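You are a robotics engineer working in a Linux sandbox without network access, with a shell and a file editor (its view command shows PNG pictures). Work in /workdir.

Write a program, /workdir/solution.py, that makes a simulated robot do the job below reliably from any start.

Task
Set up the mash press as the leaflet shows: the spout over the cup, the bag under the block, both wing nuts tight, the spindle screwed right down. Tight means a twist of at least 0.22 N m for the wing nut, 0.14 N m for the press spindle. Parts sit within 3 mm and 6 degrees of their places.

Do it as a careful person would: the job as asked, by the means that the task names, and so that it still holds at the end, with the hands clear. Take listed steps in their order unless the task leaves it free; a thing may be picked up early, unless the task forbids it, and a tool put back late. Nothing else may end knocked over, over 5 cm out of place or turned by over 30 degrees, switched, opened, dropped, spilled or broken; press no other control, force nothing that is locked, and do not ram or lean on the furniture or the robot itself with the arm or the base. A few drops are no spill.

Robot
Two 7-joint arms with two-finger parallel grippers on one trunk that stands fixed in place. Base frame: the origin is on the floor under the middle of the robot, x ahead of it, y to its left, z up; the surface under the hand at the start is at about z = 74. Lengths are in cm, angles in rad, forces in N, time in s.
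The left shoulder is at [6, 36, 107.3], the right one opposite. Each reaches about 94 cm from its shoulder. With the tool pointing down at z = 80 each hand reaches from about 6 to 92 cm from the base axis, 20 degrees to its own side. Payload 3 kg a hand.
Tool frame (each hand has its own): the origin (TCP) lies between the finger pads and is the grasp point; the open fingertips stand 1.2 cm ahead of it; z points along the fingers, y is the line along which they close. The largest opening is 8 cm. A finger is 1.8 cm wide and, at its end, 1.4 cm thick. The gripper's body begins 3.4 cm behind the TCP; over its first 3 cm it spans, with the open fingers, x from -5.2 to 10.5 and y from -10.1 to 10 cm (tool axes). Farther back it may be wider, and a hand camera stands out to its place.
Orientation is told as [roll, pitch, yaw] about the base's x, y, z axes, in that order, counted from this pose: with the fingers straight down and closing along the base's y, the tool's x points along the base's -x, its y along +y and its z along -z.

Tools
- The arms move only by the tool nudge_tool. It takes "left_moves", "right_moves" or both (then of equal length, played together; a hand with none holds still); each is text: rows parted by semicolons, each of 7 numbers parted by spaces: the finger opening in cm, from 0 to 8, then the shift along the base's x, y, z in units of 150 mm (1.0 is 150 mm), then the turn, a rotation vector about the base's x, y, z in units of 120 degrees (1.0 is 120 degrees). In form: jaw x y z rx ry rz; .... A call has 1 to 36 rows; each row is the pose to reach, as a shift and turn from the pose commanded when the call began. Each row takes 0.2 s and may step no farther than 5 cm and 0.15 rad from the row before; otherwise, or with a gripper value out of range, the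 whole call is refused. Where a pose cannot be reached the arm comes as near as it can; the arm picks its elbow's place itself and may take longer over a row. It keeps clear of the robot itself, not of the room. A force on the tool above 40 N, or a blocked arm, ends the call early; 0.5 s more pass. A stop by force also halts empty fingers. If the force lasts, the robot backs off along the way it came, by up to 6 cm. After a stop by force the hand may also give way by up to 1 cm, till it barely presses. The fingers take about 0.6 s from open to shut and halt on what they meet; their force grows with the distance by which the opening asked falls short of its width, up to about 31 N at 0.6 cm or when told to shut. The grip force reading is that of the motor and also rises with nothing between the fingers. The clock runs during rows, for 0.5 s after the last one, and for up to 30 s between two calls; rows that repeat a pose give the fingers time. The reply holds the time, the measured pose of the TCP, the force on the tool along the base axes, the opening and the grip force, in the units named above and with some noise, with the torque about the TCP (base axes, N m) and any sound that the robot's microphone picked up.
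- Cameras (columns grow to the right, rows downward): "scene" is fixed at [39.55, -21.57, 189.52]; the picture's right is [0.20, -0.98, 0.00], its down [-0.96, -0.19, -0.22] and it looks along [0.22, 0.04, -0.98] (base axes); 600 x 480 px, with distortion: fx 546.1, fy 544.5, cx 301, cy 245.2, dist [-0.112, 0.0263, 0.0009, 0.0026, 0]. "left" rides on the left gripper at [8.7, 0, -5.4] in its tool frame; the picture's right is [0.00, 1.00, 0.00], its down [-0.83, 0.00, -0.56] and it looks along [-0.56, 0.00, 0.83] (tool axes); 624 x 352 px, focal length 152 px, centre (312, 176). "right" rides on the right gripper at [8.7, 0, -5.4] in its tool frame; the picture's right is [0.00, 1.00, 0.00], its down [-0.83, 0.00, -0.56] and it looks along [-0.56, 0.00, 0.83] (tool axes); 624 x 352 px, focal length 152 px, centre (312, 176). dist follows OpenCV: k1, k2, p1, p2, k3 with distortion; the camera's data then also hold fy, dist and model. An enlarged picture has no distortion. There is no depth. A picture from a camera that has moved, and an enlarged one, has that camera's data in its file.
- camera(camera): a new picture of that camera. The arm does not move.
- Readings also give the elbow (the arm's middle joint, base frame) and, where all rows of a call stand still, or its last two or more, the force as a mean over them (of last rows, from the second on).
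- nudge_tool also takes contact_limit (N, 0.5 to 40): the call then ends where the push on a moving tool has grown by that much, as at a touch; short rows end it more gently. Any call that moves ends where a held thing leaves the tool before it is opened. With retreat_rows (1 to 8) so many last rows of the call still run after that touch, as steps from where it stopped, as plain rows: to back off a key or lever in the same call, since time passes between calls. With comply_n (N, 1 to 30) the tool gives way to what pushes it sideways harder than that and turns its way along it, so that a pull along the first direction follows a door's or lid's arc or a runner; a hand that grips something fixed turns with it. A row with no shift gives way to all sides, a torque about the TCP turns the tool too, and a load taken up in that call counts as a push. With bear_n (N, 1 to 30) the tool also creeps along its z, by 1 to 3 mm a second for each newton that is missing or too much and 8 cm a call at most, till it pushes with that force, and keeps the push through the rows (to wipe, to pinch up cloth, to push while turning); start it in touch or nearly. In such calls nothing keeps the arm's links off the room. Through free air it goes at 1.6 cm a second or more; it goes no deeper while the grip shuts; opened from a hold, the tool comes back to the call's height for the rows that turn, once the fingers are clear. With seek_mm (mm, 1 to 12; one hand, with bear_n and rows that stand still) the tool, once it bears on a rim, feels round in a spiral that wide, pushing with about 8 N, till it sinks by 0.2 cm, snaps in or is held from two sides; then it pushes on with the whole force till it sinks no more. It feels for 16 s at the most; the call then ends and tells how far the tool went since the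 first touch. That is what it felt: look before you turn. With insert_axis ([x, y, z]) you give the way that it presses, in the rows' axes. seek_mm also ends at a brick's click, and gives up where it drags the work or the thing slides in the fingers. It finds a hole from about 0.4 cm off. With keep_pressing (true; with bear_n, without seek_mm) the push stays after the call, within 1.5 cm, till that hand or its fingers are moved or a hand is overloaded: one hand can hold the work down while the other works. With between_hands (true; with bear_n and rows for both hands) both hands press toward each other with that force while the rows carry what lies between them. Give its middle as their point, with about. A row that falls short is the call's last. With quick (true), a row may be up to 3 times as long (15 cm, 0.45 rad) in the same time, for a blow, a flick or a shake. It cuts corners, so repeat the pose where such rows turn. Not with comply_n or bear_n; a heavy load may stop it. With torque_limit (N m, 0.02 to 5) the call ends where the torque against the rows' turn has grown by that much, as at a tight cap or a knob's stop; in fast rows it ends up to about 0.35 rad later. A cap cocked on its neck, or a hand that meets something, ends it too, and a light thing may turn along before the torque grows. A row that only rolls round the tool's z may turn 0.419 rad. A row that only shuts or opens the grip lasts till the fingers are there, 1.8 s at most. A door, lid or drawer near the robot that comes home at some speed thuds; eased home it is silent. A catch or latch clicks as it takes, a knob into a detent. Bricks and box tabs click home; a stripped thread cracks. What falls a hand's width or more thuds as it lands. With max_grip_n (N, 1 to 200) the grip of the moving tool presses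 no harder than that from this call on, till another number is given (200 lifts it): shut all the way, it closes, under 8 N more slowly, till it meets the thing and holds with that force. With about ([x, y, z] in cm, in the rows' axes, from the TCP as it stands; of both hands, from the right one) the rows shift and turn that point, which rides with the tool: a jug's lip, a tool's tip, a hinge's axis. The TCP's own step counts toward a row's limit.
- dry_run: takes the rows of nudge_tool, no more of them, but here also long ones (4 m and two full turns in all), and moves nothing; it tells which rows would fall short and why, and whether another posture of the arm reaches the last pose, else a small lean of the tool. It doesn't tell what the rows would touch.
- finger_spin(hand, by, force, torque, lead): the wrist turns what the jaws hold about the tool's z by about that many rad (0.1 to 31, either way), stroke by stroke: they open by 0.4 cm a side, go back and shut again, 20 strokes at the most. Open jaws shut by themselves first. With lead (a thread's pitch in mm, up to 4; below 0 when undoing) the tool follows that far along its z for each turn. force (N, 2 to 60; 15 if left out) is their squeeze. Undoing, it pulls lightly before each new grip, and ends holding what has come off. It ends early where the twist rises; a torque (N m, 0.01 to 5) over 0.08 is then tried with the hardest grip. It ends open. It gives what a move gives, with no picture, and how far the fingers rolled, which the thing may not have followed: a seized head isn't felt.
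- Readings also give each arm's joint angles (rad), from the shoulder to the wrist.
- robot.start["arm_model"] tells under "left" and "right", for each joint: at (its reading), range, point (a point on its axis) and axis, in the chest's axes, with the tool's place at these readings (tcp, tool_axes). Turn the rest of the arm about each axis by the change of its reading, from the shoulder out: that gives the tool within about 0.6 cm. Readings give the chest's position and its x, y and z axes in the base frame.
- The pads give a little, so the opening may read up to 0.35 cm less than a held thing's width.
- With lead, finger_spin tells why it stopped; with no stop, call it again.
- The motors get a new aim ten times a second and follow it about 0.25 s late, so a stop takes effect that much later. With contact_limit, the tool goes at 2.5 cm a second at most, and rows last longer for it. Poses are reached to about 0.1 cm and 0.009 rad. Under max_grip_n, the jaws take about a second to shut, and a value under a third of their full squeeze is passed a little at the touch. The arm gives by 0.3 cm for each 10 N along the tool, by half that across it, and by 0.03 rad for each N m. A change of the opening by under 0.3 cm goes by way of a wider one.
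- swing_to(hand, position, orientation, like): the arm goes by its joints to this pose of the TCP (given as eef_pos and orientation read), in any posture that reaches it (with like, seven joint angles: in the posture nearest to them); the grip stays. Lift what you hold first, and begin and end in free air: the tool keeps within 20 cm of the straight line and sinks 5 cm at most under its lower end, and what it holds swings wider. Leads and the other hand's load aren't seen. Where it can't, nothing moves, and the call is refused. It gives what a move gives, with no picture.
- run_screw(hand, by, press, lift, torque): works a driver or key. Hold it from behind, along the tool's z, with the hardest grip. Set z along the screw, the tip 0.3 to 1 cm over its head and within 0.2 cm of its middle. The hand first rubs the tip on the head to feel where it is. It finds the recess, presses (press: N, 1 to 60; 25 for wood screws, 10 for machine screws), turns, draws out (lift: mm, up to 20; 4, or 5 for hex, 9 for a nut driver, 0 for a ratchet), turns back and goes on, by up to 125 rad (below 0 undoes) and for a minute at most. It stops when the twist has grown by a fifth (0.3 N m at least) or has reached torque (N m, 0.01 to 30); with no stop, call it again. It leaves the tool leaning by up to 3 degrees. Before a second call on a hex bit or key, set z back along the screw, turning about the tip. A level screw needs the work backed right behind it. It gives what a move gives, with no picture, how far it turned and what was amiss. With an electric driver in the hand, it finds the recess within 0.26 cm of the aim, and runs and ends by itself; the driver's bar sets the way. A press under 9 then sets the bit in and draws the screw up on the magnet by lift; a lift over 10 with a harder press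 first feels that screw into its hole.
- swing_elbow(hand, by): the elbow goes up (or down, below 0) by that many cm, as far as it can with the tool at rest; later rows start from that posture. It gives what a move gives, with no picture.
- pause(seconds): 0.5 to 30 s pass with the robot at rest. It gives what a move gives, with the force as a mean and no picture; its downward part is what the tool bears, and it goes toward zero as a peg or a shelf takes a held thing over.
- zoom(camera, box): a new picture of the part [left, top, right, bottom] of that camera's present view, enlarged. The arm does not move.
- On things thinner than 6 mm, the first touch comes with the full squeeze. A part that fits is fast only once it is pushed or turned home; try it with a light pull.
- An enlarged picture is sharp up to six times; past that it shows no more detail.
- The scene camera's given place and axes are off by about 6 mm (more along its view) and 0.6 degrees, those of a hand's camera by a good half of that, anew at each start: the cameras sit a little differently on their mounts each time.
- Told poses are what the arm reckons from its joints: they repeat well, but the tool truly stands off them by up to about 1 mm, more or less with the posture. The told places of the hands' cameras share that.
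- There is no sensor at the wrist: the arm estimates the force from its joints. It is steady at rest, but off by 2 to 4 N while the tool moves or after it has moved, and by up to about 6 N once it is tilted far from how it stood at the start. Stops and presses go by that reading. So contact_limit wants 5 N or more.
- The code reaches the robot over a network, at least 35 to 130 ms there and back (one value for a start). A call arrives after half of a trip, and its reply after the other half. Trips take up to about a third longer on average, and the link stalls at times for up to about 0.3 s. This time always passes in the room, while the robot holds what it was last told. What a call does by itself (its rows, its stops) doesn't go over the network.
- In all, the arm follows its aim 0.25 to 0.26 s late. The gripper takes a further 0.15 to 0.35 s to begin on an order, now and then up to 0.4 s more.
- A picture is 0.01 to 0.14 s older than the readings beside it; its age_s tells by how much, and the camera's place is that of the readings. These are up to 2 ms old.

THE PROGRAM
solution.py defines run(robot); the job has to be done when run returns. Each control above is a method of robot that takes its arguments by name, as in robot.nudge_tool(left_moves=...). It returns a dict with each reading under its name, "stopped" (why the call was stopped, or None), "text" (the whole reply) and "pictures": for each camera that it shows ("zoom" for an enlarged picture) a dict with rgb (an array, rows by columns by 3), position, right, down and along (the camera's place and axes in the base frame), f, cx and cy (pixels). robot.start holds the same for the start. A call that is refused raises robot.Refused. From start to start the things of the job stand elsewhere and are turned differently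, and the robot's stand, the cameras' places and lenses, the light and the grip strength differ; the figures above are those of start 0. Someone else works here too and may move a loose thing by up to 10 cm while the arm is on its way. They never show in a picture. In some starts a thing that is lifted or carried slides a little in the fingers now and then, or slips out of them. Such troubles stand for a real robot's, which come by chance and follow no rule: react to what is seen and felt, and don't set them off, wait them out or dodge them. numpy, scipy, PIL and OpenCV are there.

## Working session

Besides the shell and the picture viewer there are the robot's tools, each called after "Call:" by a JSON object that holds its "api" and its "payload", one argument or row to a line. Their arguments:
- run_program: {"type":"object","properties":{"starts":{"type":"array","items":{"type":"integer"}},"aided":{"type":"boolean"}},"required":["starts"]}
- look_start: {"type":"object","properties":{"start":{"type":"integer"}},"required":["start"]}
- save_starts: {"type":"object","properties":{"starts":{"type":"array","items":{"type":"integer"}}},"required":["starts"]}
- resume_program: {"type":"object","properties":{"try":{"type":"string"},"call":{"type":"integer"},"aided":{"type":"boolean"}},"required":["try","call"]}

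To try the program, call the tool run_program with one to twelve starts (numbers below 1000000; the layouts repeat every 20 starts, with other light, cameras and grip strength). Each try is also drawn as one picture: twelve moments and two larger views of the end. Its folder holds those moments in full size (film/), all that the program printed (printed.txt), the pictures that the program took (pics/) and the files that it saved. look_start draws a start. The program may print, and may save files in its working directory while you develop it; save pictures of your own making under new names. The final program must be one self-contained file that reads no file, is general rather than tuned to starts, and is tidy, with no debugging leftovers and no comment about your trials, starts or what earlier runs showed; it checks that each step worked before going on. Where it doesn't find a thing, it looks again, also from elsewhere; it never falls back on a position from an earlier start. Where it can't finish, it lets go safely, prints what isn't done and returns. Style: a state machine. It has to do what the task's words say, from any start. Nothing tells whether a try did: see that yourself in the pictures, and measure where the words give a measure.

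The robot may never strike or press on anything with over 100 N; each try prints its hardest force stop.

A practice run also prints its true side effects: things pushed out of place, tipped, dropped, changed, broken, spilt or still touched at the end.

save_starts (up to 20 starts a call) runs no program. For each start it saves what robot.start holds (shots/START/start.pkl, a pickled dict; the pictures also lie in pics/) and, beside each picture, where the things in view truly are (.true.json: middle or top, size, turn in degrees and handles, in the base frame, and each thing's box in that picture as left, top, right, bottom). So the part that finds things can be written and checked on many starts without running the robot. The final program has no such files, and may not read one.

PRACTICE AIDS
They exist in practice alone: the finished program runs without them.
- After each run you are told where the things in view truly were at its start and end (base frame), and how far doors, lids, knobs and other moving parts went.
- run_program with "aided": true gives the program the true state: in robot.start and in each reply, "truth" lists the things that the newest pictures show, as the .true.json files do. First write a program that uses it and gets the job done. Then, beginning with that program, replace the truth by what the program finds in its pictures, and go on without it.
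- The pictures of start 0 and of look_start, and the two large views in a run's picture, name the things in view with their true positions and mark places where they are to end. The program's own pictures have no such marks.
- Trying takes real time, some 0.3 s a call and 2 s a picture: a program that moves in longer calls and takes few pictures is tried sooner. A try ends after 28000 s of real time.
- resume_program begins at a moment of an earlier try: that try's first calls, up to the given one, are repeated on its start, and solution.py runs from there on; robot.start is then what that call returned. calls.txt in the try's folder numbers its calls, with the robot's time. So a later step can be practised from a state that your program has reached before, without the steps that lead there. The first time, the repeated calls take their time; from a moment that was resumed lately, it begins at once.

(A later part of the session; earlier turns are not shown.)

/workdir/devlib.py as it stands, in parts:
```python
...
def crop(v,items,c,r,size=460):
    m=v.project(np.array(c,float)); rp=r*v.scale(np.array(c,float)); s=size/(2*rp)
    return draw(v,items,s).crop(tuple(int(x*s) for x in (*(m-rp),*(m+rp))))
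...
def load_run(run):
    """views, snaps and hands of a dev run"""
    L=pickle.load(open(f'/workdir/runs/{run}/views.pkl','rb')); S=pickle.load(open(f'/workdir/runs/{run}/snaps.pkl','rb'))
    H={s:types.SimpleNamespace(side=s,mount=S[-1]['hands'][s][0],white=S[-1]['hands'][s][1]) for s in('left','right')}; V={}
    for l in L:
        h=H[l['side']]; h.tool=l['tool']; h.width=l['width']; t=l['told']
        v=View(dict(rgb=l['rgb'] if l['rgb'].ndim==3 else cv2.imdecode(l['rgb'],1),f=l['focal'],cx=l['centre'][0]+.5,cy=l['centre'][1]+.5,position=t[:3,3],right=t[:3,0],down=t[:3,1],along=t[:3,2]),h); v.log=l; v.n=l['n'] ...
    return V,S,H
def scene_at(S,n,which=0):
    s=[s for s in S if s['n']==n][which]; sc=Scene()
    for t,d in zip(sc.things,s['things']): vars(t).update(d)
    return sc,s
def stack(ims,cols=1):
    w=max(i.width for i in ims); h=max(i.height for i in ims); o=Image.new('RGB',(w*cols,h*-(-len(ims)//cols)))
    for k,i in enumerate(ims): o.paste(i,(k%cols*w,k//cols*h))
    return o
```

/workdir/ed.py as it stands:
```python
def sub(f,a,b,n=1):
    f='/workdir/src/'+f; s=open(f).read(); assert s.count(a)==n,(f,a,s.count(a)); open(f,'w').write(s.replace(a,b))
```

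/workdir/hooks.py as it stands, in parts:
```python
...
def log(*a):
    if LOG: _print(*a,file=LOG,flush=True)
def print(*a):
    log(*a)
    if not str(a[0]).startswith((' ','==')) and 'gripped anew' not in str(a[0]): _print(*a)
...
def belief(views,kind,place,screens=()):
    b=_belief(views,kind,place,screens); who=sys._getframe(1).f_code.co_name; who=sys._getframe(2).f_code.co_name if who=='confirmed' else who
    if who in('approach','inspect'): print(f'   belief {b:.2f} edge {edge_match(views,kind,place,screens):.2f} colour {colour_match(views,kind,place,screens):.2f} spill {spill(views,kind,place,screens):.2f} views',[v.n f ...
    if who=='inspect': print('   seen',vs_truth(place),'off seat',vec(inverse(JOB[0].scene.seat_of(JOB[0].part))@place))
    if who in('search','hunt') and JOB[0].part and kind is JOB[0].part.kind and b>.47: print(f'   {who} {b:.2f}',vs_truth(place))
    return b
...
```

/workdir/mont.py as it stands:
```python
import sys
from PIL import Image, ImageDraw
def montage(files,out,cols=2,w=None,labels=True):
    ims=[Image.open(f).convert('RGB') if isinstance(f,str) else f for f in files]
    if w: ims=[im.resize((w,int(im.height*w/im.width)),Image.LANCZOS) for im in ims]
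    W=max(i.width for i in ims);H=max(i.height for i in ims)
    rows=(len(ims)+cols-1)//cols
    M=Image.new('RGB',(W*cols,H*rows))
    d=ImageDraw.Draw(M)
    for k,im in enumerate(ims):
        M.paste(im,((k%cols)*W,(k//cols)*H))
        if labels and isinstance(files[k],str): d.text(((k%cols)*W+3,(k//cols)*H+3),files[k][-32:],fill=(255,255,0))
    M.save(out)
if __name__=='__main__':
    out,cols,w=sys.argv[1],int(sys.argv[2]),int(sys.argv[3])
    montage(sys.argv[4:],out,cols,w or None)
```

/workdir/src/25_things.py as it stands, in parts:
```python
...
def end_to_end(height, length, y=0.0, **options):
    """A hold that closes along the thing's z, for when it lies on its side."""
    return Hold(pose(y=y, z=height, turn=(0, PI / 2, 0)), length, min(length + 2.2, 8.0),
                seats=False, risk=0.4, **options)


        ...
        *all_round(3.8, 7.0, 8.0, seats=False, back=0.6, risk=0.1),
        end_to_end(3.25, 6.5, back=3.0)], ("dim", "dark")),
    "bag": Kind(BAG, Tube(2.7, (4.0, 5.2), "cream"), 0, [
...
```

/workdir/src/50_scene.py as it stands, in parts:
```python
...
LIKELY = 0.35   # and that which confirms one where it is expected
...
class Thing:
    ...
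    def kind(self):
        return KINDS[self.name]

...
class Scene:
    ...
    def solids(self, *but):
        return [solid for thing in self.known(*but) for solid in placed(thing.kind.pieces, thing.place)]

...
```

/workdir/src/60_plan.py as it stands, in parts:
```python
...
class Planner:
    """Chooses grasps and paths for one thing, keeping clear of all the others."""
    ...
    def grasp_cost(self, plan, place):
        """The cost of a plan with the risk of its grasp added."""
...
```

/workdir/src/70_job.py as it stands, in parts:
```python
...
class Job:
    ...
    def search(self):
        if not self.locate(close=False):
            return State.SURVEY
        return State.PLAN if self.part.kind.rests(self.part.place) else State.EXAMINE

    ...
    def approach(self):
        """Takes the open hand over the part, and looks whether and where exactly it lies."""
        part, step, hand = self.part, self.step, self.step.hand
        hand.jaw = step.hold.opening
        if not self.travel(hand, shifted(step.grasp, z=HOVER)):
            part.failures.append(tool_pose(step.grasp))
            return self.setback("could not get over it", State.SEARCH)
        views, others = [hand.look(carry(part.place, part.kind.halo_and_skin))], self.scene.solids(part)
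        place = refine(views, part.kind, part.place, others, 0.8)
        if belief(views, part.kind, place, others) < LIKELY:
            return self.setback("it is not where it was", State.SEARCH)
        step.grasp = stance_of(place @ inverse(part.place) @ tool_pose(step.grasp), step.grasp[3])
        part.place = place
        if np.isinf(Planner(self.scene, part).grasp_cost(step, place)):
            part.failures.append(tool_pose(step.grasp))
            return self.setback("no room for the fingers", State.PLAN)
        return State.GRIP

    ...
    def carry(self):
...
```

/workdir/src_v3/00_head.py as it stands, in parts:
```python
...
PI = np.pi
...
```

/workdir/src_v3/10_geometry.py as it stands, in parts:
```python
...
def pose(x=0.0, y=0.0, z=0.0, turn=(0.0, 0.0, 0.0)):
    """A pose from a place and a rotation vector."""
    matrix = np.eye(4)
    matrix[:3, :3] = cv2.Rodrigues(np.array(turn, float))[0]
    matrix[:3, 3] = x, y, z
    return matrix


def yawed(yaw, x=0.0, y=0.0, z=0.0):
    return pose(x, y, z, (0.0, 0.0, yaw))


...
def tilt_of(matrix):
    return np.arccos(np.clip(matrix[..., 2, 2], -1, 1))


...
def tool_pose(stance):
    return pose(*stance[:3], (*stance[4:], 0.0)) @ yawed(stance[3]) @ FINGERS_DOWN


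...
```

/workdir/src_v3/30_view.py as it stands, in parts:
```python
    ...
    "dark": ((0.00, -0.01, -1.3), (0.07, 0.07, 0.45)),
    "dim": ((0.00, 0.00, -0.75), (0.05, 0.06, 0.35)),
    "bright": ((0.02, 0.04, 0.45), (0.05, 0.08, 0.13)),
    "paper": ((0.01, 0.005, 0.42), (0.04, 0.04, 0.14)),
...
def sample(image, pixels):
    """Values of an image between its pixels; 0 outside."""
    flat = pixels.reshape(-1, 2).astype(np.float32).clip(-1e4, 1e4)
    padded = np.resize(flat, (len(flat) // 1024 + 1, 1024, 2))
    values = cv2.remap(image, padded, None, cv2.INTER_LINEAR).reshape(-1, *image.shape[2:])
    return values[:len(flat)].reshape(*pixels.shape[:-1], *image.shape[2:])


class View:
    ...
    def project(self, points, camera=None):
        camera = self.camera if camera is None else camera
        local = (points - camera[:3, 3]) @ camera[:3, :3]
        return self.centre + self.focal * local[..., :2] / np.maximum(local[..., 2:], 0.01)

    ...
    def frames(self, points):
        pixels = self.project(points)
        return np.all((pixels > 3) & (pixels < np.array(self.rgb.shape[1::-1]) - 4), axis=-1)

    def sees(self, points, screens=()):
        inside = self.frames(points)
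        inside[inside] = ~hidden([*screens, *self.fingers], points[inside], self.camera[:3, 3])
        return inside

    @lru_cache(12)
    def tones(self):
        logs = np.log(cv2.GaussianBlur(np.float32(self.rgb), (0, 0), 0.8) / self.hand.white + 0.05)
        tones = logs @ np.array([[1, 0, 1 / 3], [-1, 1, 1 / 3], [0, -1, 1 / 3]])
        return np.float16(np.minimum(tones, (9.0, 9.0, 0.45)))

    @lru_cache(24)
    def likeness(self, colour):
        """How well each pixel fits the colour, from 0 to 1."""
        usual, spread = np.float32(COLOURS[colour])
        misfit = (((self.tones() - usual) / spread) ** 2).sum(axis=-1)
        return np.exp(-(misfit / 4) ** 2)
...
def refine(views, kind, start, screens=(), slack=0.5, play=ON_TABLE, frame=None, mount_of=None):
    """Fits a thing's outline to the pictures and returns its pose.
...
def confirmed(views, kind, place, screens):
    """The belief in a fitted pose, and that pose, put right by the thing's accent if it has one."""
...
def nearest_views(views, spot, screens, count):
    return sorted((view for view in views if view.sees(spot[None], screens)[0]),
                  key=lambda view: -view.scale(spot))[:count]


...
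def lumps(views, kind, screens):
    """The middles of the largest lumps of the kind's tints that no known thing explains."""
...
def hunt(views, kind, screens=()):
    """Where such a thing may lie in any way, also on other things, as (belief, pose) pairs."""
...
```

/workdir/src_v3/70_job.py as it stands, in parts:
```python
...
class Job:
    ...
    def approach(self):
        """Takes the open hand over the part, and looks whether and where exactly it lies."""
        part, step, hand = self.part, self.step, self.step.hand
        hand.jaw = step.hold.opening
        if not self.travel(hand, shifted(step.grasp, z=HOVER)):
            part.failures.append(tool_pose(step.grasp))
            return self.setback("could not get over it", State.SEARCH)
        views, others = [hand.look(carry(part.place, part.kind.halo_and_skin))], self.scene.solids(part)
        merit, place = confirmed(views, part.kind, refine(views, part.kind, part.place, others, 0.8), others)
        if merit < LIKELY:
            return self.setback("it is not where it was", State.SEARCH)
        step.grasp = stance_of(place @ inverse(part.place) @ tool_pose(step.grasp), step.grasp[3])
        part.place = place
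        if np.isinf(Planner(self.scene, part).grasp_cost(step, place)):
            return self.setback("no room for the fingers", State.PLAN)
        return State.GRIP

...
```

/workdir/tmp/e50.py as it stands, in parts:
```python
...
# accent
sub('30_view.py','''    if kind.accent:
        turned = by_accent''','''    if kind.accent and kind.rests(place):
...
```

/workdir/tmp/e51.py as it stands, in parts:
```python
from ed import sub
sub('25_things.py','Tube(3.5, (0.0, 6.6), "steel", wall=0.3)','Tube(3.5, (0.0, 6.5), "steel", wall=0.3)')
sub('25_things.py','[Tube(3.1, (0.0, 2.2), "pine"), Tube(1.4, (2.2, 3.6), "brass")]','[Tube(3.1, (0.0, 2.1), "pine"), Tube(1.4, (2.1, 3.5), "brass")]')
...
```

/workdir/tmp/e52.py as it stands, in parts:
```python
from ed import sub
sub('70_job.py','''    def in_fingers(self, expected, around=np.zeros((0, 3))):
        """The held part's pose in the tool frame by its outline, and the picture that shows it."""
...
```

```bash
cd /workdir && cat > tmp/e53.py <<'EOF'
from ed import sub
sub('70_job.py','''        merit, place = confirmed(views, part.kind, refine(views, part.kind, part.place, others, 0.8), others)
        if merit < LIKELY:
''','''        place = refine(views, part.kind, part.place, others, 0.8)
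        if belief(views, part.kind, place, others) < LIKELY:
''')
sub('70_job.py','''        if np.isinf(Planner(self.scene, part).grasp_cost(step, place)):
            return''','''        if np.isinf(Planner(self.scene, part).grasp_cost(step, place)):
            part.failures.append(tool_pose(step.grasp))
            return''')
EOF
PYTHONPATH=. python3 tmp/e53.py; echo '{}' > dev.json; grep -v "^   #" runs/046_start53/log.txt | grep -n -A70 "DEV drop barrel" | cut -c1-210 | head -110
```

```text
79:DEV drop barrel at row 13/18 [ 65.72 -10.32  82.56]
80-barrel: it slipped from the fingers
81-== SEARCH barrel @173 t=353
82-   hunt 0.49 [48.24 -3.87 77.32] tilt 84.2 | true [46.7, -2.7, 77.5] yaw -178.0 tilt 90 err [ 1.54 -1.17 -0.18]
83-   hunt 0.49 [48.48 -3.43 77.04] tilt 89.8 | true [46.7, -2.7, 77.5] yaw -178.0 tilt 90 err [ 1.78 -0.73 -0.46]
84-   hunt 0.49 [48.6  -3.59 77.13] tilt 88.8 | true [46.7, -2.7, 77.5] yaw -178.0 tilt 90 err [ 1.9  -0.89 -0.37]
85-   hunt 0.48 [48.82 -3.55 77.53] tilt 88.5 | true [46.7, -2.7, 77.5] yaw -178.0 tilt 90 err [ 2.12 -0.85  0.03]
86-   hunt 0.49 [47.95 -4.24 78.11] tilt 87.4 | true [46.7, -2.7, 77.5] yaw -178.0 tilt 90 err [ 1.25 -1.54  0.61]
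87-   hunt 0.55 [48.67 -4.46 76.76] tilt 97.2 | true [46.7, -2.7, 77.5] yaw -178.0 tilt 90 err [ 1.97 -1.76 -0.74]
88-   hunt 0.48 [48.08 -4.15 77.71] tilt 28.6 | true [46.7, -2.7, 77.5] yaw -178.0 tilt 90 err [ 1.38 -1.45  0.21]
89-   hunt 0.51 [47.03 -4.54 78.21] tilt 132.1 | true [46.7, -2.7, 77.5] yaw -178.0 tilt 90 err [ 0.33 -1.84  0.71]
90-   hunt 0.50 [48.35 -4.3  77.09] tilt 23.3 | true [46.7, -2.7, 77.5] yaw -178.0 tilt 90 err [ 1.65 -1.6  -0.41]
91-   place [48.67 -4.46 76.76] tilt 97.2 | true [46.7, -2.7, 77.5] yaw -178.0 tilt 90 err [ 1.97 -1.76 -0.74] cpu 9.3
92-== EXAMINE barrel @182 t=369
93-barrel: cannot make it out
94-== SURVEY barrel @190 t=391
95-   found [('press', [72.0, -13.9, 0.0]), ('leaflet', [90.4, -19.5, 0.6]), ('leaflet', [90.1, -75.9, -0.0]), ('new stone', [64.6, -57.4, 0.2]), ('old stone', [79.0, -57.4, 0.2]), ('holder', [78.0, -43.4, -0.1
96-   press [ 72.02 -13.92  74.     0.     0.     0.03] mount [ 0.41  0.12  0.32 -0.13 -0.18 -0.06] cpu 22.5
97-== CHOOSE barrel @214 t=443
98-barrel: not found on the table
99-== INSPECT barrel @214 t=443
100-   belief 0.41 edge 0.27 colour 0.65 spill 0.01 views [216, 219]
101-   seen [ 71.68 -13.71  81.25] tilt 0.7 | true [46.7, -2.7, 77.5] yaw -178.0 tilt 90 err [ 24.98 -11.01   3.75] off seat [-0.38  0.22 -0.95  0.09  0.72  0.01]
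102-barrel: it sits askew
103-== PLAN barrel @219 t=472
104-   plan right hold 9 cost 0.0 grasp [ 71.71 -13.71  83.6    0.79   0.01   0.01] release [ 72.02 -13.92  84.55   0.79   0.01  -0.01] seats True tipped 0.01>0.00 cpu 0.5
105-== APPROACH barrel @219 t=472
106-   belief 0.50 edge 0.43 colour 0.59 spill 0.01 views [221]
107-   place [ 70.47 -14.57  81.25] tilt 0.7 | true [46.7, -2.7, 77.5] yaw -178.0 tilt 90 err [ 23.77 -11.87   3.75] cpu 0.2
108-== GRIP barrel @221 t=475
109-barrel: could not grip it
110-== SEARCH barrel @223 t=478
111-   search 0.49 [ 66.34 -51.32  77.25] tilt 0.0 | true [46.7, -2.7, 77.5] yaw -178.0 tilt 90 err [ 19.64 -48.62  -0.25]
112-   hunt 0.51 [48.51 -2.57 76.5 ] tilt 88.9 | true [46.7, -2.7, 77.5] yaw -178.0 tilt 90 err [ 1.81  0.13 -1.  ]
113-   hunt 0.52 [48.7  -2.89 76.45] tilt 93.0 | true [46.7, -2.7, 77.5] yaw -178.0 tilt 90 err [ 2.   -0.19 -1.05]
114-   hunt 0.54 [49.   -2.92 77.12] tilt 90.5 | true [46.7, -2.7, 77.5] yaw -178.0 tilt 90 err [ 2.3  -0.22 -0.38]
115-   hunt 0.51 [49.01 -2.84 76.8 ] tilt 90.9 | true [46.7, -2.7, 77.5] yaw -178.0 tilt 90 err [ 2.31 -0.14 -0.7 ]
116-   hunt 0.51 [48.74 -3.06 76.79] tilt 90.7 | true [46.7, -2.7, 77.5] yaw -178.0 tilt 90 err [ 2.04 -0.36 -0.71]
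117-   hunt 0.49 [49.76 -3.18 77.83] tilt 83.7 | true [46.7, -2.7, 77.5] yaw -178.0 tilt 90 err [ 3.06 -0.48  0.33]
118-== SURVEY barrel @232 t=494
119-   search 0.51 [ 75.81 -79.08  77.25] tilt 0.0 | true [46.7, -2.7, 77.5] yaw -178.0 tilt 90 err [ 29.11 -76.38  -0.25]
120-   search 0.51 [ 75.81 -79.08  77.25] tilt 0.0 | true [46.7, -2.7, 77.5] yaw -178.0 tilt 90 err [ 29.11 -76.38  -0.25]
121-   found [('press', [72.0, -13.9, 0.0]), ('leaflet', [90.4, -19.5, 0.6]), ('leaflet', [90.1, -75.9, -0.0]), ('new stone', [64.6, -57.4, 0.2]), ('old stone', [79.0, -57.4, 0.2]), ('holder', [78.0, -43.4, -0.
122-   press [ 72.02 -13.92  74.     0.     0.     0.03] mount [ 0.41  0.12  0.32 -0.13 -0.18 -0.06] cpu 22.3
123-== CHOOSE barrel @256 t=549
124-barrel: not found on the table
125-== INSPECT barrel @256 t=549
126-   belief 0.41 edge 0.27 colour 0.62 spill 0.01 views [261, 264]
127-   seen [ 71.61 -13.56  81.27] tilt 3.0 | true [46.7, -2.7, 77.5] yaw -178.0 tilt 90 err [ 24.91 -10.86   3.77] off seat [-0.49  0.51 -0.92  2.64  1.39  0.07]
128-barrel: it sits askew
129-== PLAN barrel @264 t=588
130-   plan right hold 9 cost 0.1 grasp [ 71.67 -13.67  83.62   0.79   0.04   0.04] release [ 72.02 -13.92  84.55   0.79  -0.01   0.01] seats True tipped 0.05>0.00 cpu 0.5
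131-== APPROACH barrel @264 t=588
132-   belief 0.43 edge 0.39 colour 0.48 spill 0.00 views [267]
133-barrel: no room for the fingers
134-   place [ 69.93 -14.32  81.27] tilt 3.0 | true [46.7, -2.7, 77.5] yaw -178.0 tilt 90 err [ 23.23 -11.62   3.77] cpu 0.2
135-== PLAN barrel @267 t=593
136-   plan right hold 3 cost 0.1 grasp [ 70.   -14.22  83.62   1.26   0.     0.01] release [ 72.02 -13.92  84.55   0.98   0.04  -0.03] seats True tipped 0.05>0.00 cpu 0.4
137-== APPROACH barrel @267 t=593
138-   belief 0.47 edge 0.49 colour 0.49 spill 0.03 views [269]
139-barrel: no room for the fingers
140-   place [ 70.53 -15.9   81.27] tilt 3.0 | true [46.7, -2.7, 77.5] yaw -178.0 tilt 90 err [ 23.83 -13.2    3.77] cpu 0.2
141-== PLAN barrel @269 t=595
142-   plan right hold 8 cost 0.2 grasp [ 70.42 -15.85  83.62   1.22  -0.02  -0.05] release [ 72.02 -13.92  84.55   0.92   0.    -0.  ] seats True tipped 0.05>0.00 cpu 0.6
143-== APPROACH barrel @269 t=595
144-   belief 0.45 edge 0.49 colour 0.43 spill 0.01 views [271]
145-barrel: no room for the fingers
146-   place [ 70.93 -16.33  81.27] tilt 3.0 | true [46.7, -2.7, 77.5] yaw -178.0 tilt 90 err [ 24.23 -13.63   3.77] cpu 0.2
147-== PLAN barrel @271 t=597
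148-   plan right hold 10 cost 0.3 grasp [ 70.85 -16.24  83.62   1.27  -0.01  -0.04] release [ 72.02 -13.92  84.55   0.85   0.02  -0.02] seats True tipped 0.05>0.00 cpu 0.5
149-== APPROACH barrel @271 t=597
```

```bash
cd /workdir && cat > t_b.py <<'EOF'
from devlib import *
V,S,H=load_run('046_start53'); sc,s=scene_at(S,182); part=sc.parts[2]; scr=sc.solids(part)
print(sorted(m for m in V if 170<m<235))
P=yawed(np.radians(-178),46.7,-2.7,77.5)@pose(turn=(PI/2,0,0))@pose(z=-3.25)
ims=[]
for m in [m for m in V if 174<=m<=190]:
    v=V[m]; ims.append(crop(v,[],(46.7,-2.7,77.5),9,380))
stack(ims,4).save('tmp/v.png')
EOF
python3 t_b.py
```

```text
[175, 178, 180, 182, 184, 186, 188, 190, 193, 195, 197, 199, 202, 204, 206, 208, 210, 212, 214, 216, 219, 221, 225, 228, 230, 232]
```

View /workdir/tmp/v.png

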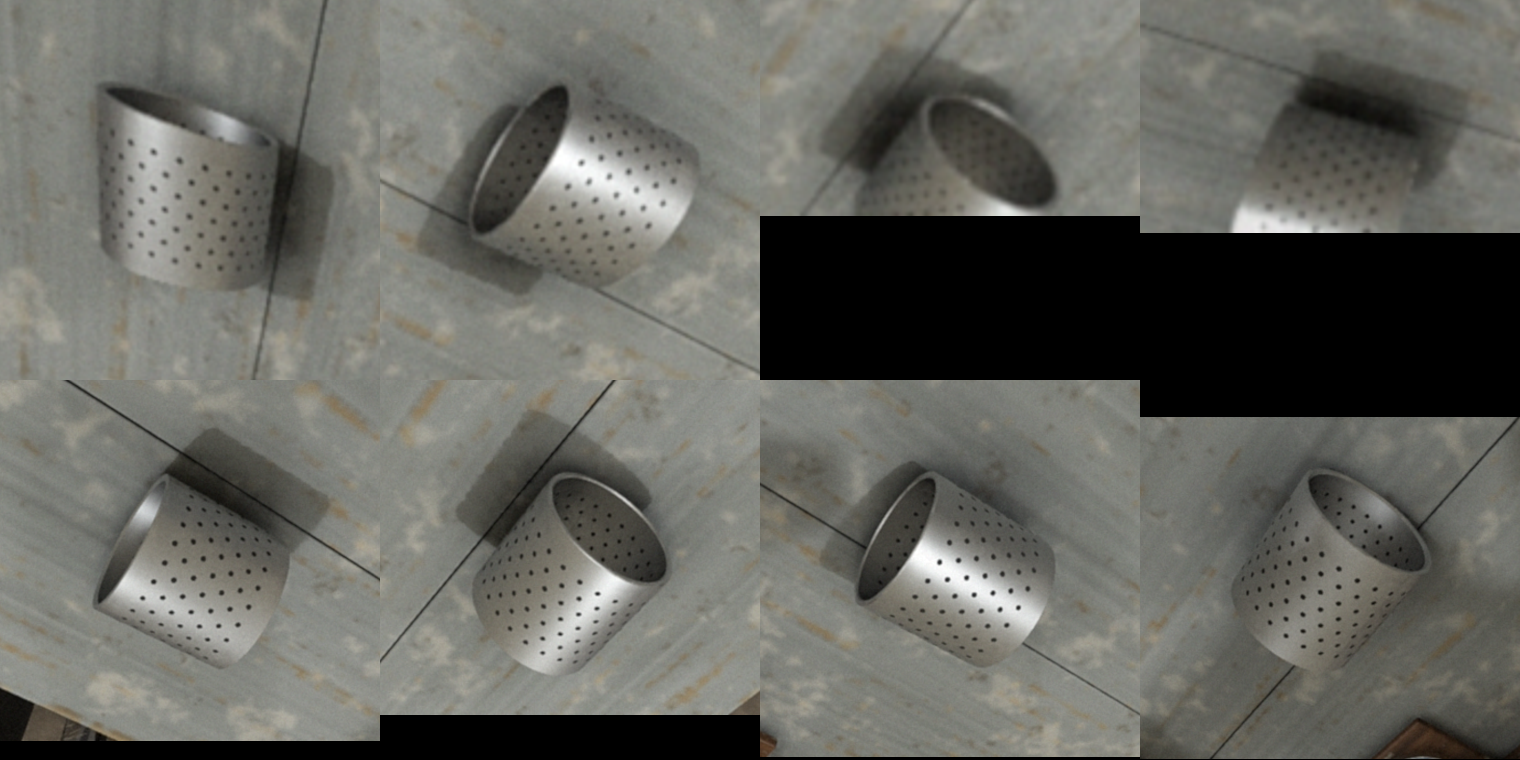

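```bash
cd /workdir && cat > t_b.py <<'EOF'
from devlib import *
V,S,H=load_run('046_start53')
def dots(v):
    scale=v.focal/27
    s=max(1.0,0.09*scale)
    g=cv2.GaussianBlur(np.log(np.float32(v.rgb).mean(2)/v.hand.white.mean()+0.05).astype(np.float32),(0,0),s)
    dy,dx=np.gradient(g); yy,yx=np.gradient(dy); xx=np.gradient(dx,axis=1)
    pit=((xx+yy)/2-np.hypot((xx-yy)/2,yx))*s*s
    r=int(0.6*scale); k=cv2.getStructuringElement(cv2.MORPH_ELLIPSE,(2*r+1,2*r+1))
    c=cv2.morphologyEx(pit,cv2.MORPH_CLOSE,k); c=cv2.morphologyEx(c,cv2.MORPH_OPEN,k)
    return pit,c
ims=[]
for m in (175,180,186,190,193,202):
    v=V[m]; p,c=dots(v); print(m,v.focal,np.percentile(c,[50,90,99,99.9]))
    ims+=[Image.fromarray(v.rgb.astype(np.uint8)),Image.fromarray((c/0.02*255).clip(0,255).astype(np.uint8)).convert('RGB')]
stack(ims,4).resize((1872,792)).save('tmp/v.png')
EOF
python3 t_b.py
```

```text
175 243.4 [0.   0.01 0.04 0.08]
180 243.4 [0.   0.01 0.02 0.03]
186 608.6 [0.01 0.02 0.18 0.2 ]
190 608.6 [0.01 0.02 0.26 0.29]
193 243.4 [0.01 0.01 0.02 0.06]
202 243.4 [0.   0.01 0.01 0.02]
```

View /workdir/tmp/v.png

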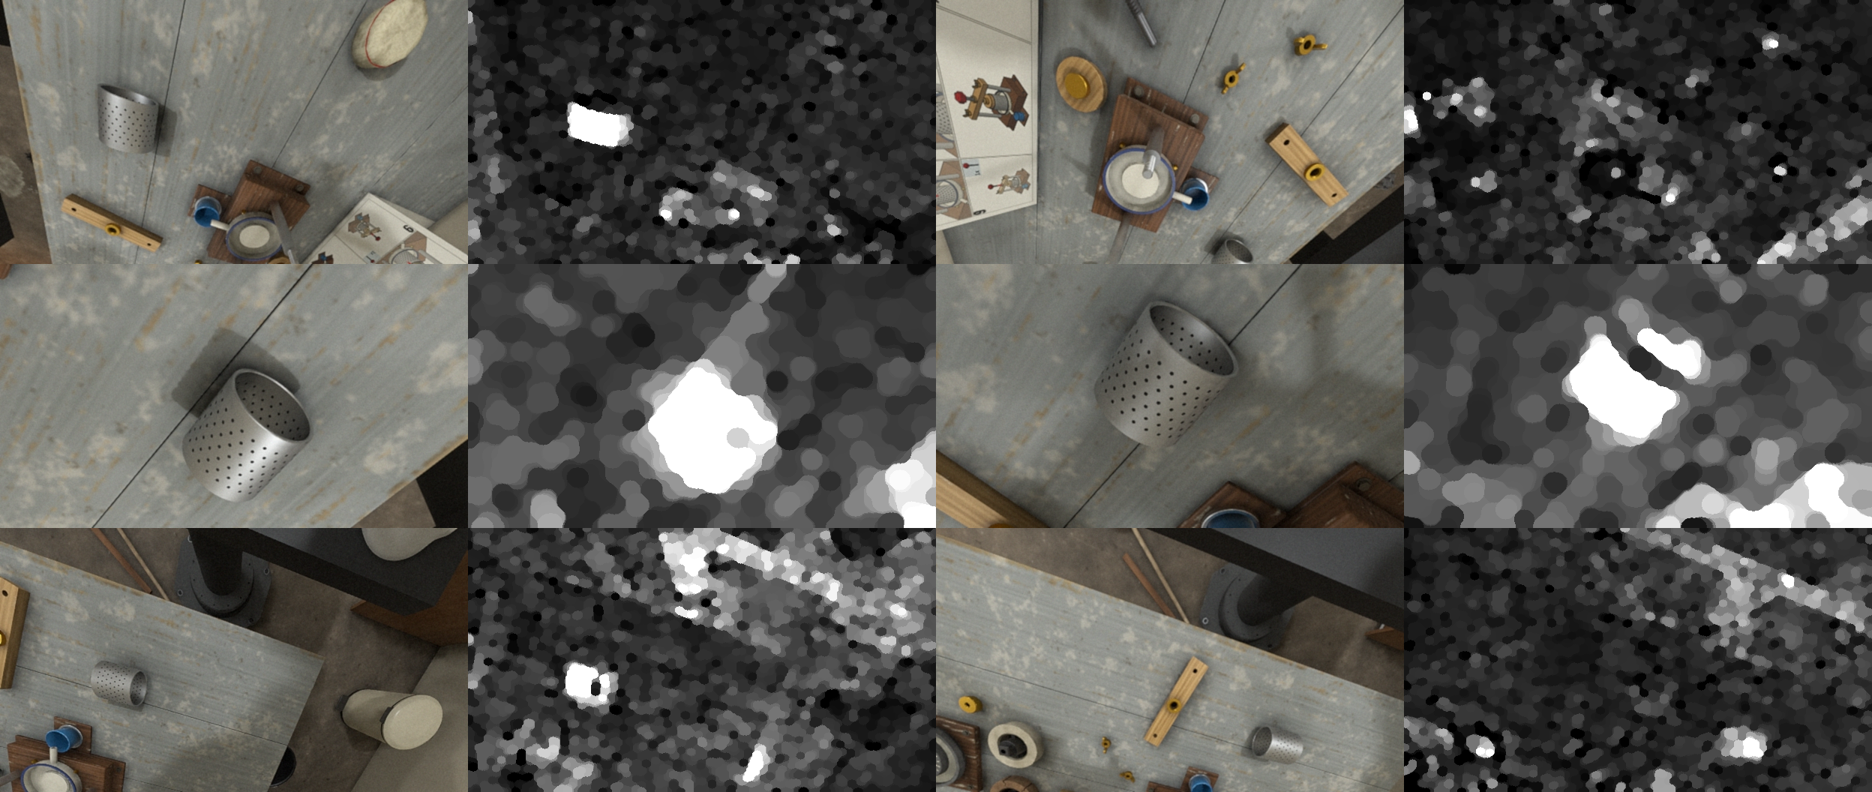

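```bash
cd /workdir && cat > t_bel.py <<'EOF'
import re,glob,sys,collections,numpy as np
D=collections.defaultdict(list)
for f in sorted(sum([glob.glob(f'/workdir/runs/{p}*/log.txt') for p in sys.argv[1:]],[])):
    L=open(f).read().split('\n'); st=None
    for i,l in enumerate(L):
        if l.startswith('=='): st=tuple(l.split()[1:3])
        m=re.match(r'   belief (\S+) edge (\S+) colour (\S+)',l)
        if m:
            e=None
            for k in L[i+1:i+4]:
                q=re.search(r'err \[([^\]]*)\]',k)
                if q: e=np.abs(np.array(q.group(1).split(),float)).max(); break
            D[st,e is not None and e<0.6].append([float(x) for x in m.groups()])
for (st,ok),v in sorted(D.items()):
    v=np.array(v); print(st,ok,len(v),'belief',np.sort(v[:,0])[[0,len(v)//2,-1]],'edge',np.sort(v[:,1])[[0,len(v)//2,-1]],'colour',np.sort(v[:,2])[[0,len(v)//2,-1]])
EOF
python3 t_bel.py 045 046; grep -v "^   #" runs/043_start22/log.txt | grep -A14 "SET_DOWN barrel" | cut -c1-170 | head -30;  grep -v "^   #" runs/043_start25/log.txt | grep -A14 "SET_DOWN barrel" | cut -c1-170 | head -30
```

```text
('APPROACH', 'bag') True 31 belief [0.5  0.64 0.76] edge [0.46 0.64 0.72] colour [0.59 0.76 0.9 ]
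('APPROACH', 'barrel') False 10 belief [0.29 0.45 0.5 ] edge [0.17 0.42 0.62] colour [0.35 0.53 0.9 ]
('APPROACH', 'barrel') True 21 belief [0.55 0.69 0.74] edge [0.51 0.74 0.87] colour [0.78 0.91 0.96]
('APPROACH', 'beam') True 19 belief [0.79 0.84 0.92] edge [0.85 0.91 0.92] colour [0.7  0.8  0.94]
('APPROACH', 'block') False 1 belief [0.42 0.42 0.42] edge [0.3 0.3 0.3] colour [0.6 0.6 0.6]
('APPROACH', 'block') True 20 belief [0.38 0.78 0.86] edge [0.33 0.79 0.88] colour [0.64 0.79 0.87]
('APPROACH', 'cup') True 20 belief [0.7  0.76 0.87] edge [0.8  0.82 0.91] colour [0.57 0.73 0.88]
('APPROACH', 'nut') False 1 belief [0. 0. 0.] edge [0.13 0.13 0.13] colour [0. 0. 0.]
('APPROACH', 'nut') True 33 belief [0.7  0.75 0.81] edge [0.73 0.8  0.87] colour [0.62 0.71 0.76]
('APPROACH', 'pan') False 7 belief [0.55 0.57 0.58] edge [0.72 0.72 0.74] colour [0.44 0.47 0.48]
('APPROACH', 'pan') True 24 belief [0.46 0.55 0.64] edge [0.76 0.79 0.82] colour [0.27 0.45 0.55]
('APPROACH', 'spindle') True 27 belief [0.51 0.63 0.71] edge [0.42 0.53 0.61] colour [0.66 0.81 0.91]
('INSPECT', 'bag') True 14 belief [0.51 0.59 0.65] edge [0.74 0.79 0.81] colour [0.5  0.68 0.71]
('INSPECT', 'barrel') False 3 belief [0.41 0.41 0.42] edge [0.27 0.27 0.27] colour [0.62 0.65 0.65]
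('INSPECT', 'barrel') True 14 belief [0.72 0.78 0.82] edge [0.76 0.81 0.86] colour [0.74 0.82 0.88]
('INSPECT', 'beam') True 14 belief [0.67 0.72 0.74] edge [0.75 0.8  0.82] colour [0.72 0.83 0.86]
('INSPECT', 'block') True 14 belief [0.74 0.79 0.81] edge [0.79 0.84 0.87] colour [0.84 0.87 0.9 ]
('INSPECT', 'cup') True 16 belief [0.8  0.82 0.83] edge [0.88 0.9  0.92] colour [0.78 0.82 0.88]
('INSPECT', 'nut') True 54 belief [0.46 0.55 0.61] edge [0.7  0.76 0.8 ] colour [0.59 0.7  0.81]
('INSPECT', 'pan') True 16 belief [0.66 0.69 0.7 ] edge [0.91 0.92 0.92] colour [0.51 0.54 0.58]
('INSPECT', 'spindle') False 11 belief [0.16 0.17 0.59] edge [0.24 0.25 0.48] colour [0.14 0.14 0.77]
('INSPECT', 'spindle') True 23 belief [0.52 0.6  0.65] edge [0.44 0.5  0.54] colour [0.64 0.77 0.85]
== SET_DOWN barrel @41 t=120
barrel: set down to be gripped anew
== SEARCH barrel @45 t=127
   hunt 0.41 [63.87  2.29 78.11] tilt 70.6 | true [45.1, 14.2, 77.5] yaw 89.0 tilt 90 err [ 18.77 -11.91   0.61]
   hunt 0.40 [63.87  1.86 77.75] tilt 88.3 | true [45.1, 14.2, 77.5] yaw 89.0 tilt 90 err [ 18.77 -12.34   0.25]
   hunt 0.40 [40.14 -3.12 94.21] tilt 28.1 | true [45.1, 14.2, 77.5] yaw 89.0 tilt 90 err [ -4.96 -17.32  16.71]
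== SURVEY barrel @53 t=142
   search 0.41 [ 66.36 -87.88  77.3 ] tilt 0.0 | true [45.1, 14.2, 77.5] yaw 89.0 tilt 90 err [  21.26 -102.08   -0.2 ]
   search 0.50 [ 70.79 -81.98  77.3 ] tilt 0.0 | true [45.1, 14.2, 77.5] yaw 89.0 tilt 90 err [ 25.69 -96.18  -0.2 ]
   search 0.41 [ 66.36 -87.88  77.3 ] tilt 0.0 | true [45.1, 14.2, 77.5] yaw 89.0 tilt 90 err [  21.26 -102.08   -0.2 ]
   search 0.50 [ 70.79 -81.98  77.3 ] tilt 0.0 | true [45.1, 14.2, 77.5] yaw 89.0 tilt 90 err [ 25.69 -96.18  -0.2 ]
   found [('press', [67.0, -19.1, 0.0]), ('leaflet', [85.0, -19.1, 0.1]), ('leaflet', [85.1, -81.2, 0.2]), ('new stone', [59.5, -62.6, 0.1]), ('old stone', [74.0, -62.6, 
   press [ 67.04 -19.08  74.     0.     0.     0.03] mount [-0.07  0.1   0.77 -0.11 -0.16  0.21] cpu 23.4
MESS barrel INSPECT setbacks 0
  first None 
== SET_DOWN barrel @312 t=754
barrel: set down to be gripped anew
== SEARCH barrel @316 t=760
   place [44.03 -1.96 82.16] tilt 66.5 | true [39.8, -2.5, 77.5] yaw -109.0 tilt 90 err [4.23 0.54 4.66] cpu 0.2
== SURVEY barrel @325 t=777
   search 0.40 [42.37 -8.02 77.3 ] tilt 0.0 | true [39.8, -2.5, 77.5] yaw -109.0 tilt 90 err [ 2.57 -5.52 -0.2 ]
   search 0.40 [42.37 -8.02 77.3 ] tilt 0.0 | true [39.8, -2.5, 77.5] yaw -109.0 tilt 90 err [ 2.57 -5.52 -0.2 ]
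   hunt 0.40 [ 92.81 -46.37  81.43] tilt 60.4 | true [39.8, -2.5, 77.5] yaw -109.0 tilt 90 err [ 53.01 -43.87   3.93]
   hunt 0.40 [ 92.14 -44.71  82.07] tilt 57.6 | true [39.8, -2.5, 77.5] yaw -109.0 tilt 90 err [ 52.34 -42.21   4.57]
   hunt 0.41 [ 92.87 -47.3   81.34] tilt 49.5 | true [39.8, -2.5, 77.5] yaw -109.0 tilt 90 err [ 53.07 -44.8    3.84]
   hunt 0.44 [42.84 -2.35 77.04] tilt 85.1 | true [39.8, -2.5, 77.5] yaw -109.0 tilt 90 err [ 3.04  0.15 -0.46]
   hunt 0.42 [42.59 -2.92 76.21] tilt 92.1 | true [39.8, -2.5, 77.5] yaw -109.0 tilt 90 err [ 2.79 -0.42 -1.29]
   hunt 0.42 [42.61 -1.32 76.7 ] tilt 90.1 | true [39.8, -2.5, 77.5] yaw -109.0 tilt 90 err [ 2.81  1.18 -0.8 ]
   hunt 0.55 [ 66.85 -76.42  78.73] tilt 41.7 | true [39.8, -2.5, 77.5] yaw -109.0 tilt 90 err [ 27.05 -73.92   1.23]
   hunt 0.54 [ 64.89 -76.34  78.25] tilt 43.6 | true [39.8, -2.5, 77.5] yaw -109.0 tilt 90 err [ 25.09 -73.84   0.75]
```

```bash
cd /workdir && cat > tmp/e54.py <<'EOF'
from ed import sub
sub('30_view.py','''    @lru_cache(12)
    def tinted(self, colours):
        """How well each pixel fits any of the colours, with thin gaps closed."""
        best =''','''    def pierced(self):
        """How surely each pixel lies on or just beside a field of small dark holes, from 0 to 1."""
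        scale = self.focal / 27
        blur = max(1.0, 0.09 * scale)
        dy, dx = np.gradient(cv2.GaussianBlur(np.float32(self.tones()[..., 2]), (0, 0), 0.7 * blur))
        (yy, xy), xx = np.gradient(dy), np.gradient(dx, axis=1)
        pits = ((xx + yy) / 2 - np.hypot((xx - yy) / 2, xy)) * blur ** 2
        disc = cv2.getStructuringElement(cv2.MORPH_ELLIPSE, 2 * [2 * int(0.6 * scale) + 1])
        for step in (cv2.dilate, cv2.erode, cv2.erode, cv2.dilate, cv2.dilate):
            pits = step(pits, disc)
        return np.float32(np.interp(pits / np.median(pits), (2.0, 5.0), (0.0, 1.0)))

    @lru_cache(12)
    def tinted(self, colours):
        """How well each pixel fits any of the colours, with thin gaps closed."""
        if colours == ("pierced",):
            return self.pierced()
        best =''')
sub('25_things.py','''end_to_end(3.25, 6.5, back=3.0)], ("dim", "dark")),''','''end_to_end(3.25, 6.5, back=3.0)], ("pierced",)),''')
sub('30_view.py','''    "dim": ((0.00, 0.00, -0.75), (0.05, 0.06, 0.35)),
''','')
EOF
PYTHONPATH=. python3 tmp/e54.py
cat > t_hunt2.py <<'EOF'
from devlib import *
import sys
cases=[('046_start53',2,(174,182),173),('046_start53',2,(183,190),182),('046_start53',2,(191,214),190),('046_start53',2,(224,232),182),('043_start22',2,(46,53),45),('043_start22',2,(54,90),45),('043_start25',2,(317,325),316),('043_start25',2,(326,352),316),
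('046_start49',8,(524,533),523)]
if len(sys.argv)>1: cases=[cases[int(a)] for a in sys.argv[1:]]
NAMES={'cup':'drip cup','pan':'drip pan','barrel':'perforated barrel','bag':'cassava mash bag','block':'pressing block','beam':'cross beam','nut':'wing nut','spindle':'press spindle'}
ims=[]
for run,k,(a,b),n in cases:
    V,S,H=load_run(run); sc,s=scene_at(S,max(s['n'] for s in S if s['n']<=n),-1); part=sc.parts[k]; views=[V[m] for m in V if a<=m<=b]; scr=sc.solids(part)
    t=time.time(); R=sorted(hunt(views,part.kind,scr),key=lambda r:-r[0])
    T={(tuple(t['centre']),t['yaw'],t['tilt']) for v in views for t in v.log['truth'] or [] if t['name']==NAMES[part.name]}
    print(run,part.name,len(views),f'{time.time()-t:.0f}s',T,'lumps',np.array(lumps(views,part.kind,scr)).round(1).tolist(),flush=True)
    for m,p in R[:3]: print('   ',round(m,2),carry(p,part.kind.skin).mean(0),round(np.degrees(tilt_of(p))),round(np.degrees(np.arctan2(p[0,2],-p[1,2]))))
    if R:
        p=R[0][1]; c=carry(p,part.kind.skin).mean(0)
        ims+=[crop(v,[(part.kind,p,scr)],c,part.kind.size*.8+1,260) for v in nearest_views(views,c,(),2)]
stack(ims,6).save('tmp/v.png')
EOF
timeout 550 python3 -u t_hunt2.py 0 1 2 3 4 5 6 7
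```

```text
046_start53 barrel 4 7s {((46.7, -2.7, 77.5), -178.0, 90)} lumps [[47.0, -3.1, 78.9], [60.8, -12.8, 76.5], [45.3, -26.0, 76.9]]
    0.55 [47.04 -2.81 75.95] 95 -88
    0.52 [46.82 -2.92 76.71] 82 -77
    0.5 [46.27 -3.32 77.75] 85 -78
046_start53 barrel 4 5s {((46.7, -2.7, 77.5), -178.0, 90)} lumps [[46.7, -2.6, 78.7], [44.8, 3.2, 88.8]]
    0.75 [46.65 -2.7  77.59] 90 -178
    0.47 [46.8  -2.19 77.07] 74 -2
    0.46 [46.62 -2.84 77.48] 97 -1
046_start53 barrel 11 8s {((46.7, -2.7, 77.5), -178.0, 90)} lumps [[70.1, 35.3, 78.3], [73.5, -59.6, 85.4], [41.2, -20.9, 93.4]]
    0.42 [ 72.76 -61.93  86.88] 137 51
    0.42 [ 73.45 -61.63  87.88] 99 73
    0.41 [ 72.79 -61.84  87.06] 44 -133
046_start53 barrel 4 8s {((46.7, -2.7, 77.5), -178.0, 90)} lumps [[49.2, -2.4, 77.4], [61.6, -13.6, 77.0], [43.9, -4.4, 78.2]]
    0.52 [48.8  -2.48 77.07] 90 -103
    0.51 [48.71 -2.99 77.58] 95 -85
    0.5 [48.84 -2.86 77.15] 87 90
043_start22 barrel 4 7s {((45.1, 14.2, 77.5), 89.0, 90)} lumps [[45.5, 14.5, 77.7], [56.8, -16.8, 77.6], [56.8, -21.2, 74.8]]
    0.8 [45.12 14.11 77.6 ] 89 -91
    0.8 [45.12 14.11 77.6 ] 89 -91
    0.74 [45.12 14.11 77.59] 91 89
043_start22 barrel 14 26s {((45.5, 15.4, 77.5), 80.0, 90), ((45.1, 14.2, 77.5), 89.0, 90)} lumps [[59.9, -61.0, 78.1], [45.7, 16.1, 77.7], [72.6, -62.0, 77.6]]
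    0.6 [45.21 14.67 77.89] 90 87
    0.6 [45.04 14.58 77.78] 91 90
    0.59 [45.53 14.88 77.77] 87 83
043_start25 barrel 1 0s {((39.8, -2.5, 77.5), -109.0, 90)} lumps []
043_start25 barrel 12 8s {((39.8, -2.5, 77.5), -109.0, 90)} lumps [[39.3, -2.7, 77.8], [42.2, 2.8, 85.2], [40.2, -14.2, 90.8]]
    0.6 [39.53 -2.22 77.25] 85 -104
    0.54 [39.98 -2.23 77.58] 92 65
    0.53 [40.   -2.36 77.38] 45 160
```

```bash
cd /workdir && cat > t_b.py <<'EOF'
from devlib import *
ims=[]
for run,c,(a,b) in (('046_start53',(46.7,-2.7,77.5),(191,214)),('046_start53',(46.7,-2.7,77.5),(224,232))):
  V,S,H=load_run(run); c=np.array(c)
  for m in [m for m in V if a<=m<=b]:
    v=V[m]
    if not v.frames(c[None])[0]: continue
    p=v.pierced(); print(m,round(v.scale(c),1),sample(p,v.project(c[None])))
    ims.append(crop(v,[],c,8,230)); rgb=v.rgb; v.rgb=np.dstack([p*255]*3); ims.append(crop(v,[],c,8,230)); v.rgb=rgb
stack(ims,8).save('tmp/v.png')
EOF
python3 t_b.py
```

```text
193 6.9 [1.]
197 5.6 [0.72]
202 6.2 [0.]
208 8.6 [1.]
210 5.2 [0.24]
212 5.7 [1.]
225 10.4 [0.]
228 10.5 [0.]
232 5.7 [1.]
```

View /workdir/tmp/v.png

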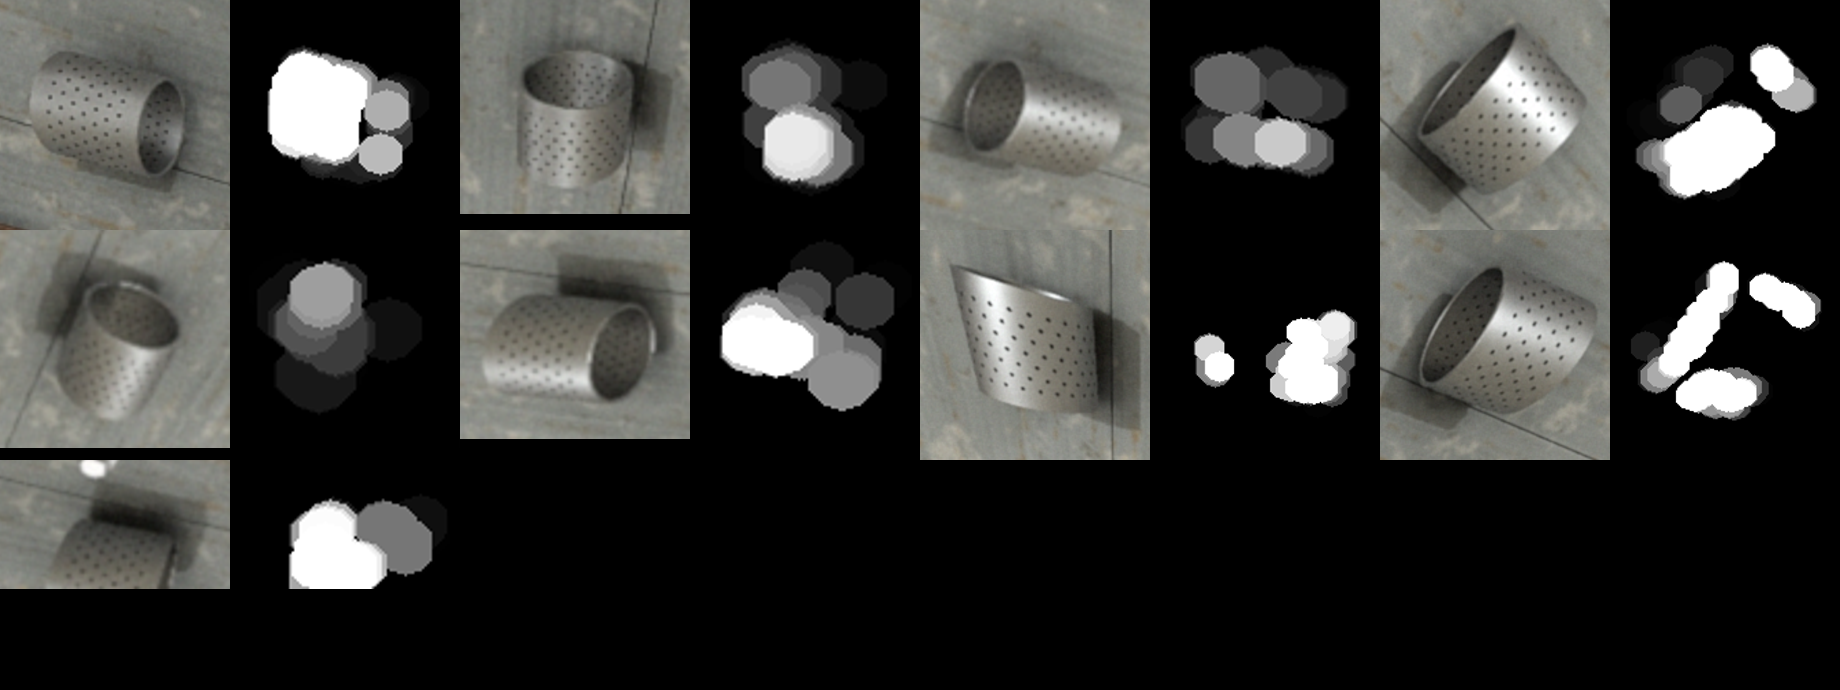

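```bash
cd /workdir && cat > tmp/e55.py <<'EOF'
from ed import sub
sub('30_view.py','''        dy, dx = np.gradient(cv2.GaussianBlur(np.float32(self.tones()[..., 2]), (0, 0), 0.7 * blur))
        (yy, xy), xx = np.gradient(dy), np.gradient(dx, axis=1)
        pits = ((xx + yy) / 2 - np.hypot((xx - yy) / 2, xy)) * blur ** 2
        disc = cv2.getStructuringElement(cv2.MORPH_ELLIPSE, 2 * [2 * int(0.6 * scale) + 1])
        for step in (cv2.dilate, cv2.erode, cv2.erode, cv2.dilate, cv2.dilate):
            pits = step(pits, disc)
        return np.float32(np.interp(pits / np.median(pits), (2.0, 5.0), (0.0, 1.0)))
''','''        dy, dx = np.gradient(cv2.GaussianBlur(np.log(np.float32(self.rgb).mean(axis=2) + 25), (0, 0), blur))
        (yy, xy), xx = np.gradient(dy), np.gradient(dx, axis=1)
        pits = xx + yy - np.hypot(xx - yy, 2 * xy)
        disc = cv2.getStructuringElement(cv2.MORPH_ELLIPSE, 2 * [2 * int(0.9 * scale) + 1])
        for step in (cv2.dilate, cv2.erode, cv2.erode, cv2.dilate, cv2.dilate):
            pits = step(pits, disc)
        return np.float32(np.interp(pits / np.median(pits), (1.6, 3.2), (0.0, 1.0)))
''')
sub('30_view.py','''        scale = self.focal / 27
        blur = max(1.0, 0.09 * scale)
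        dy''','''        scale = self.focal / 27
        blur = max(0.8, 0.08 * scale)
        dy''')
EOF
PYTHONPATH=. python3 tmp/e55.py; python3 t_b.py
```

```text
193 6.9 [1.]
197 5.6 [1.]
202 6.2 [1.]
208 8.6 [1.]
210 5.2 [0.63]
212 5.7 [1.]
225 10.4 [1.]
228 10.5 [1.]
232 5.7 [1.]
```

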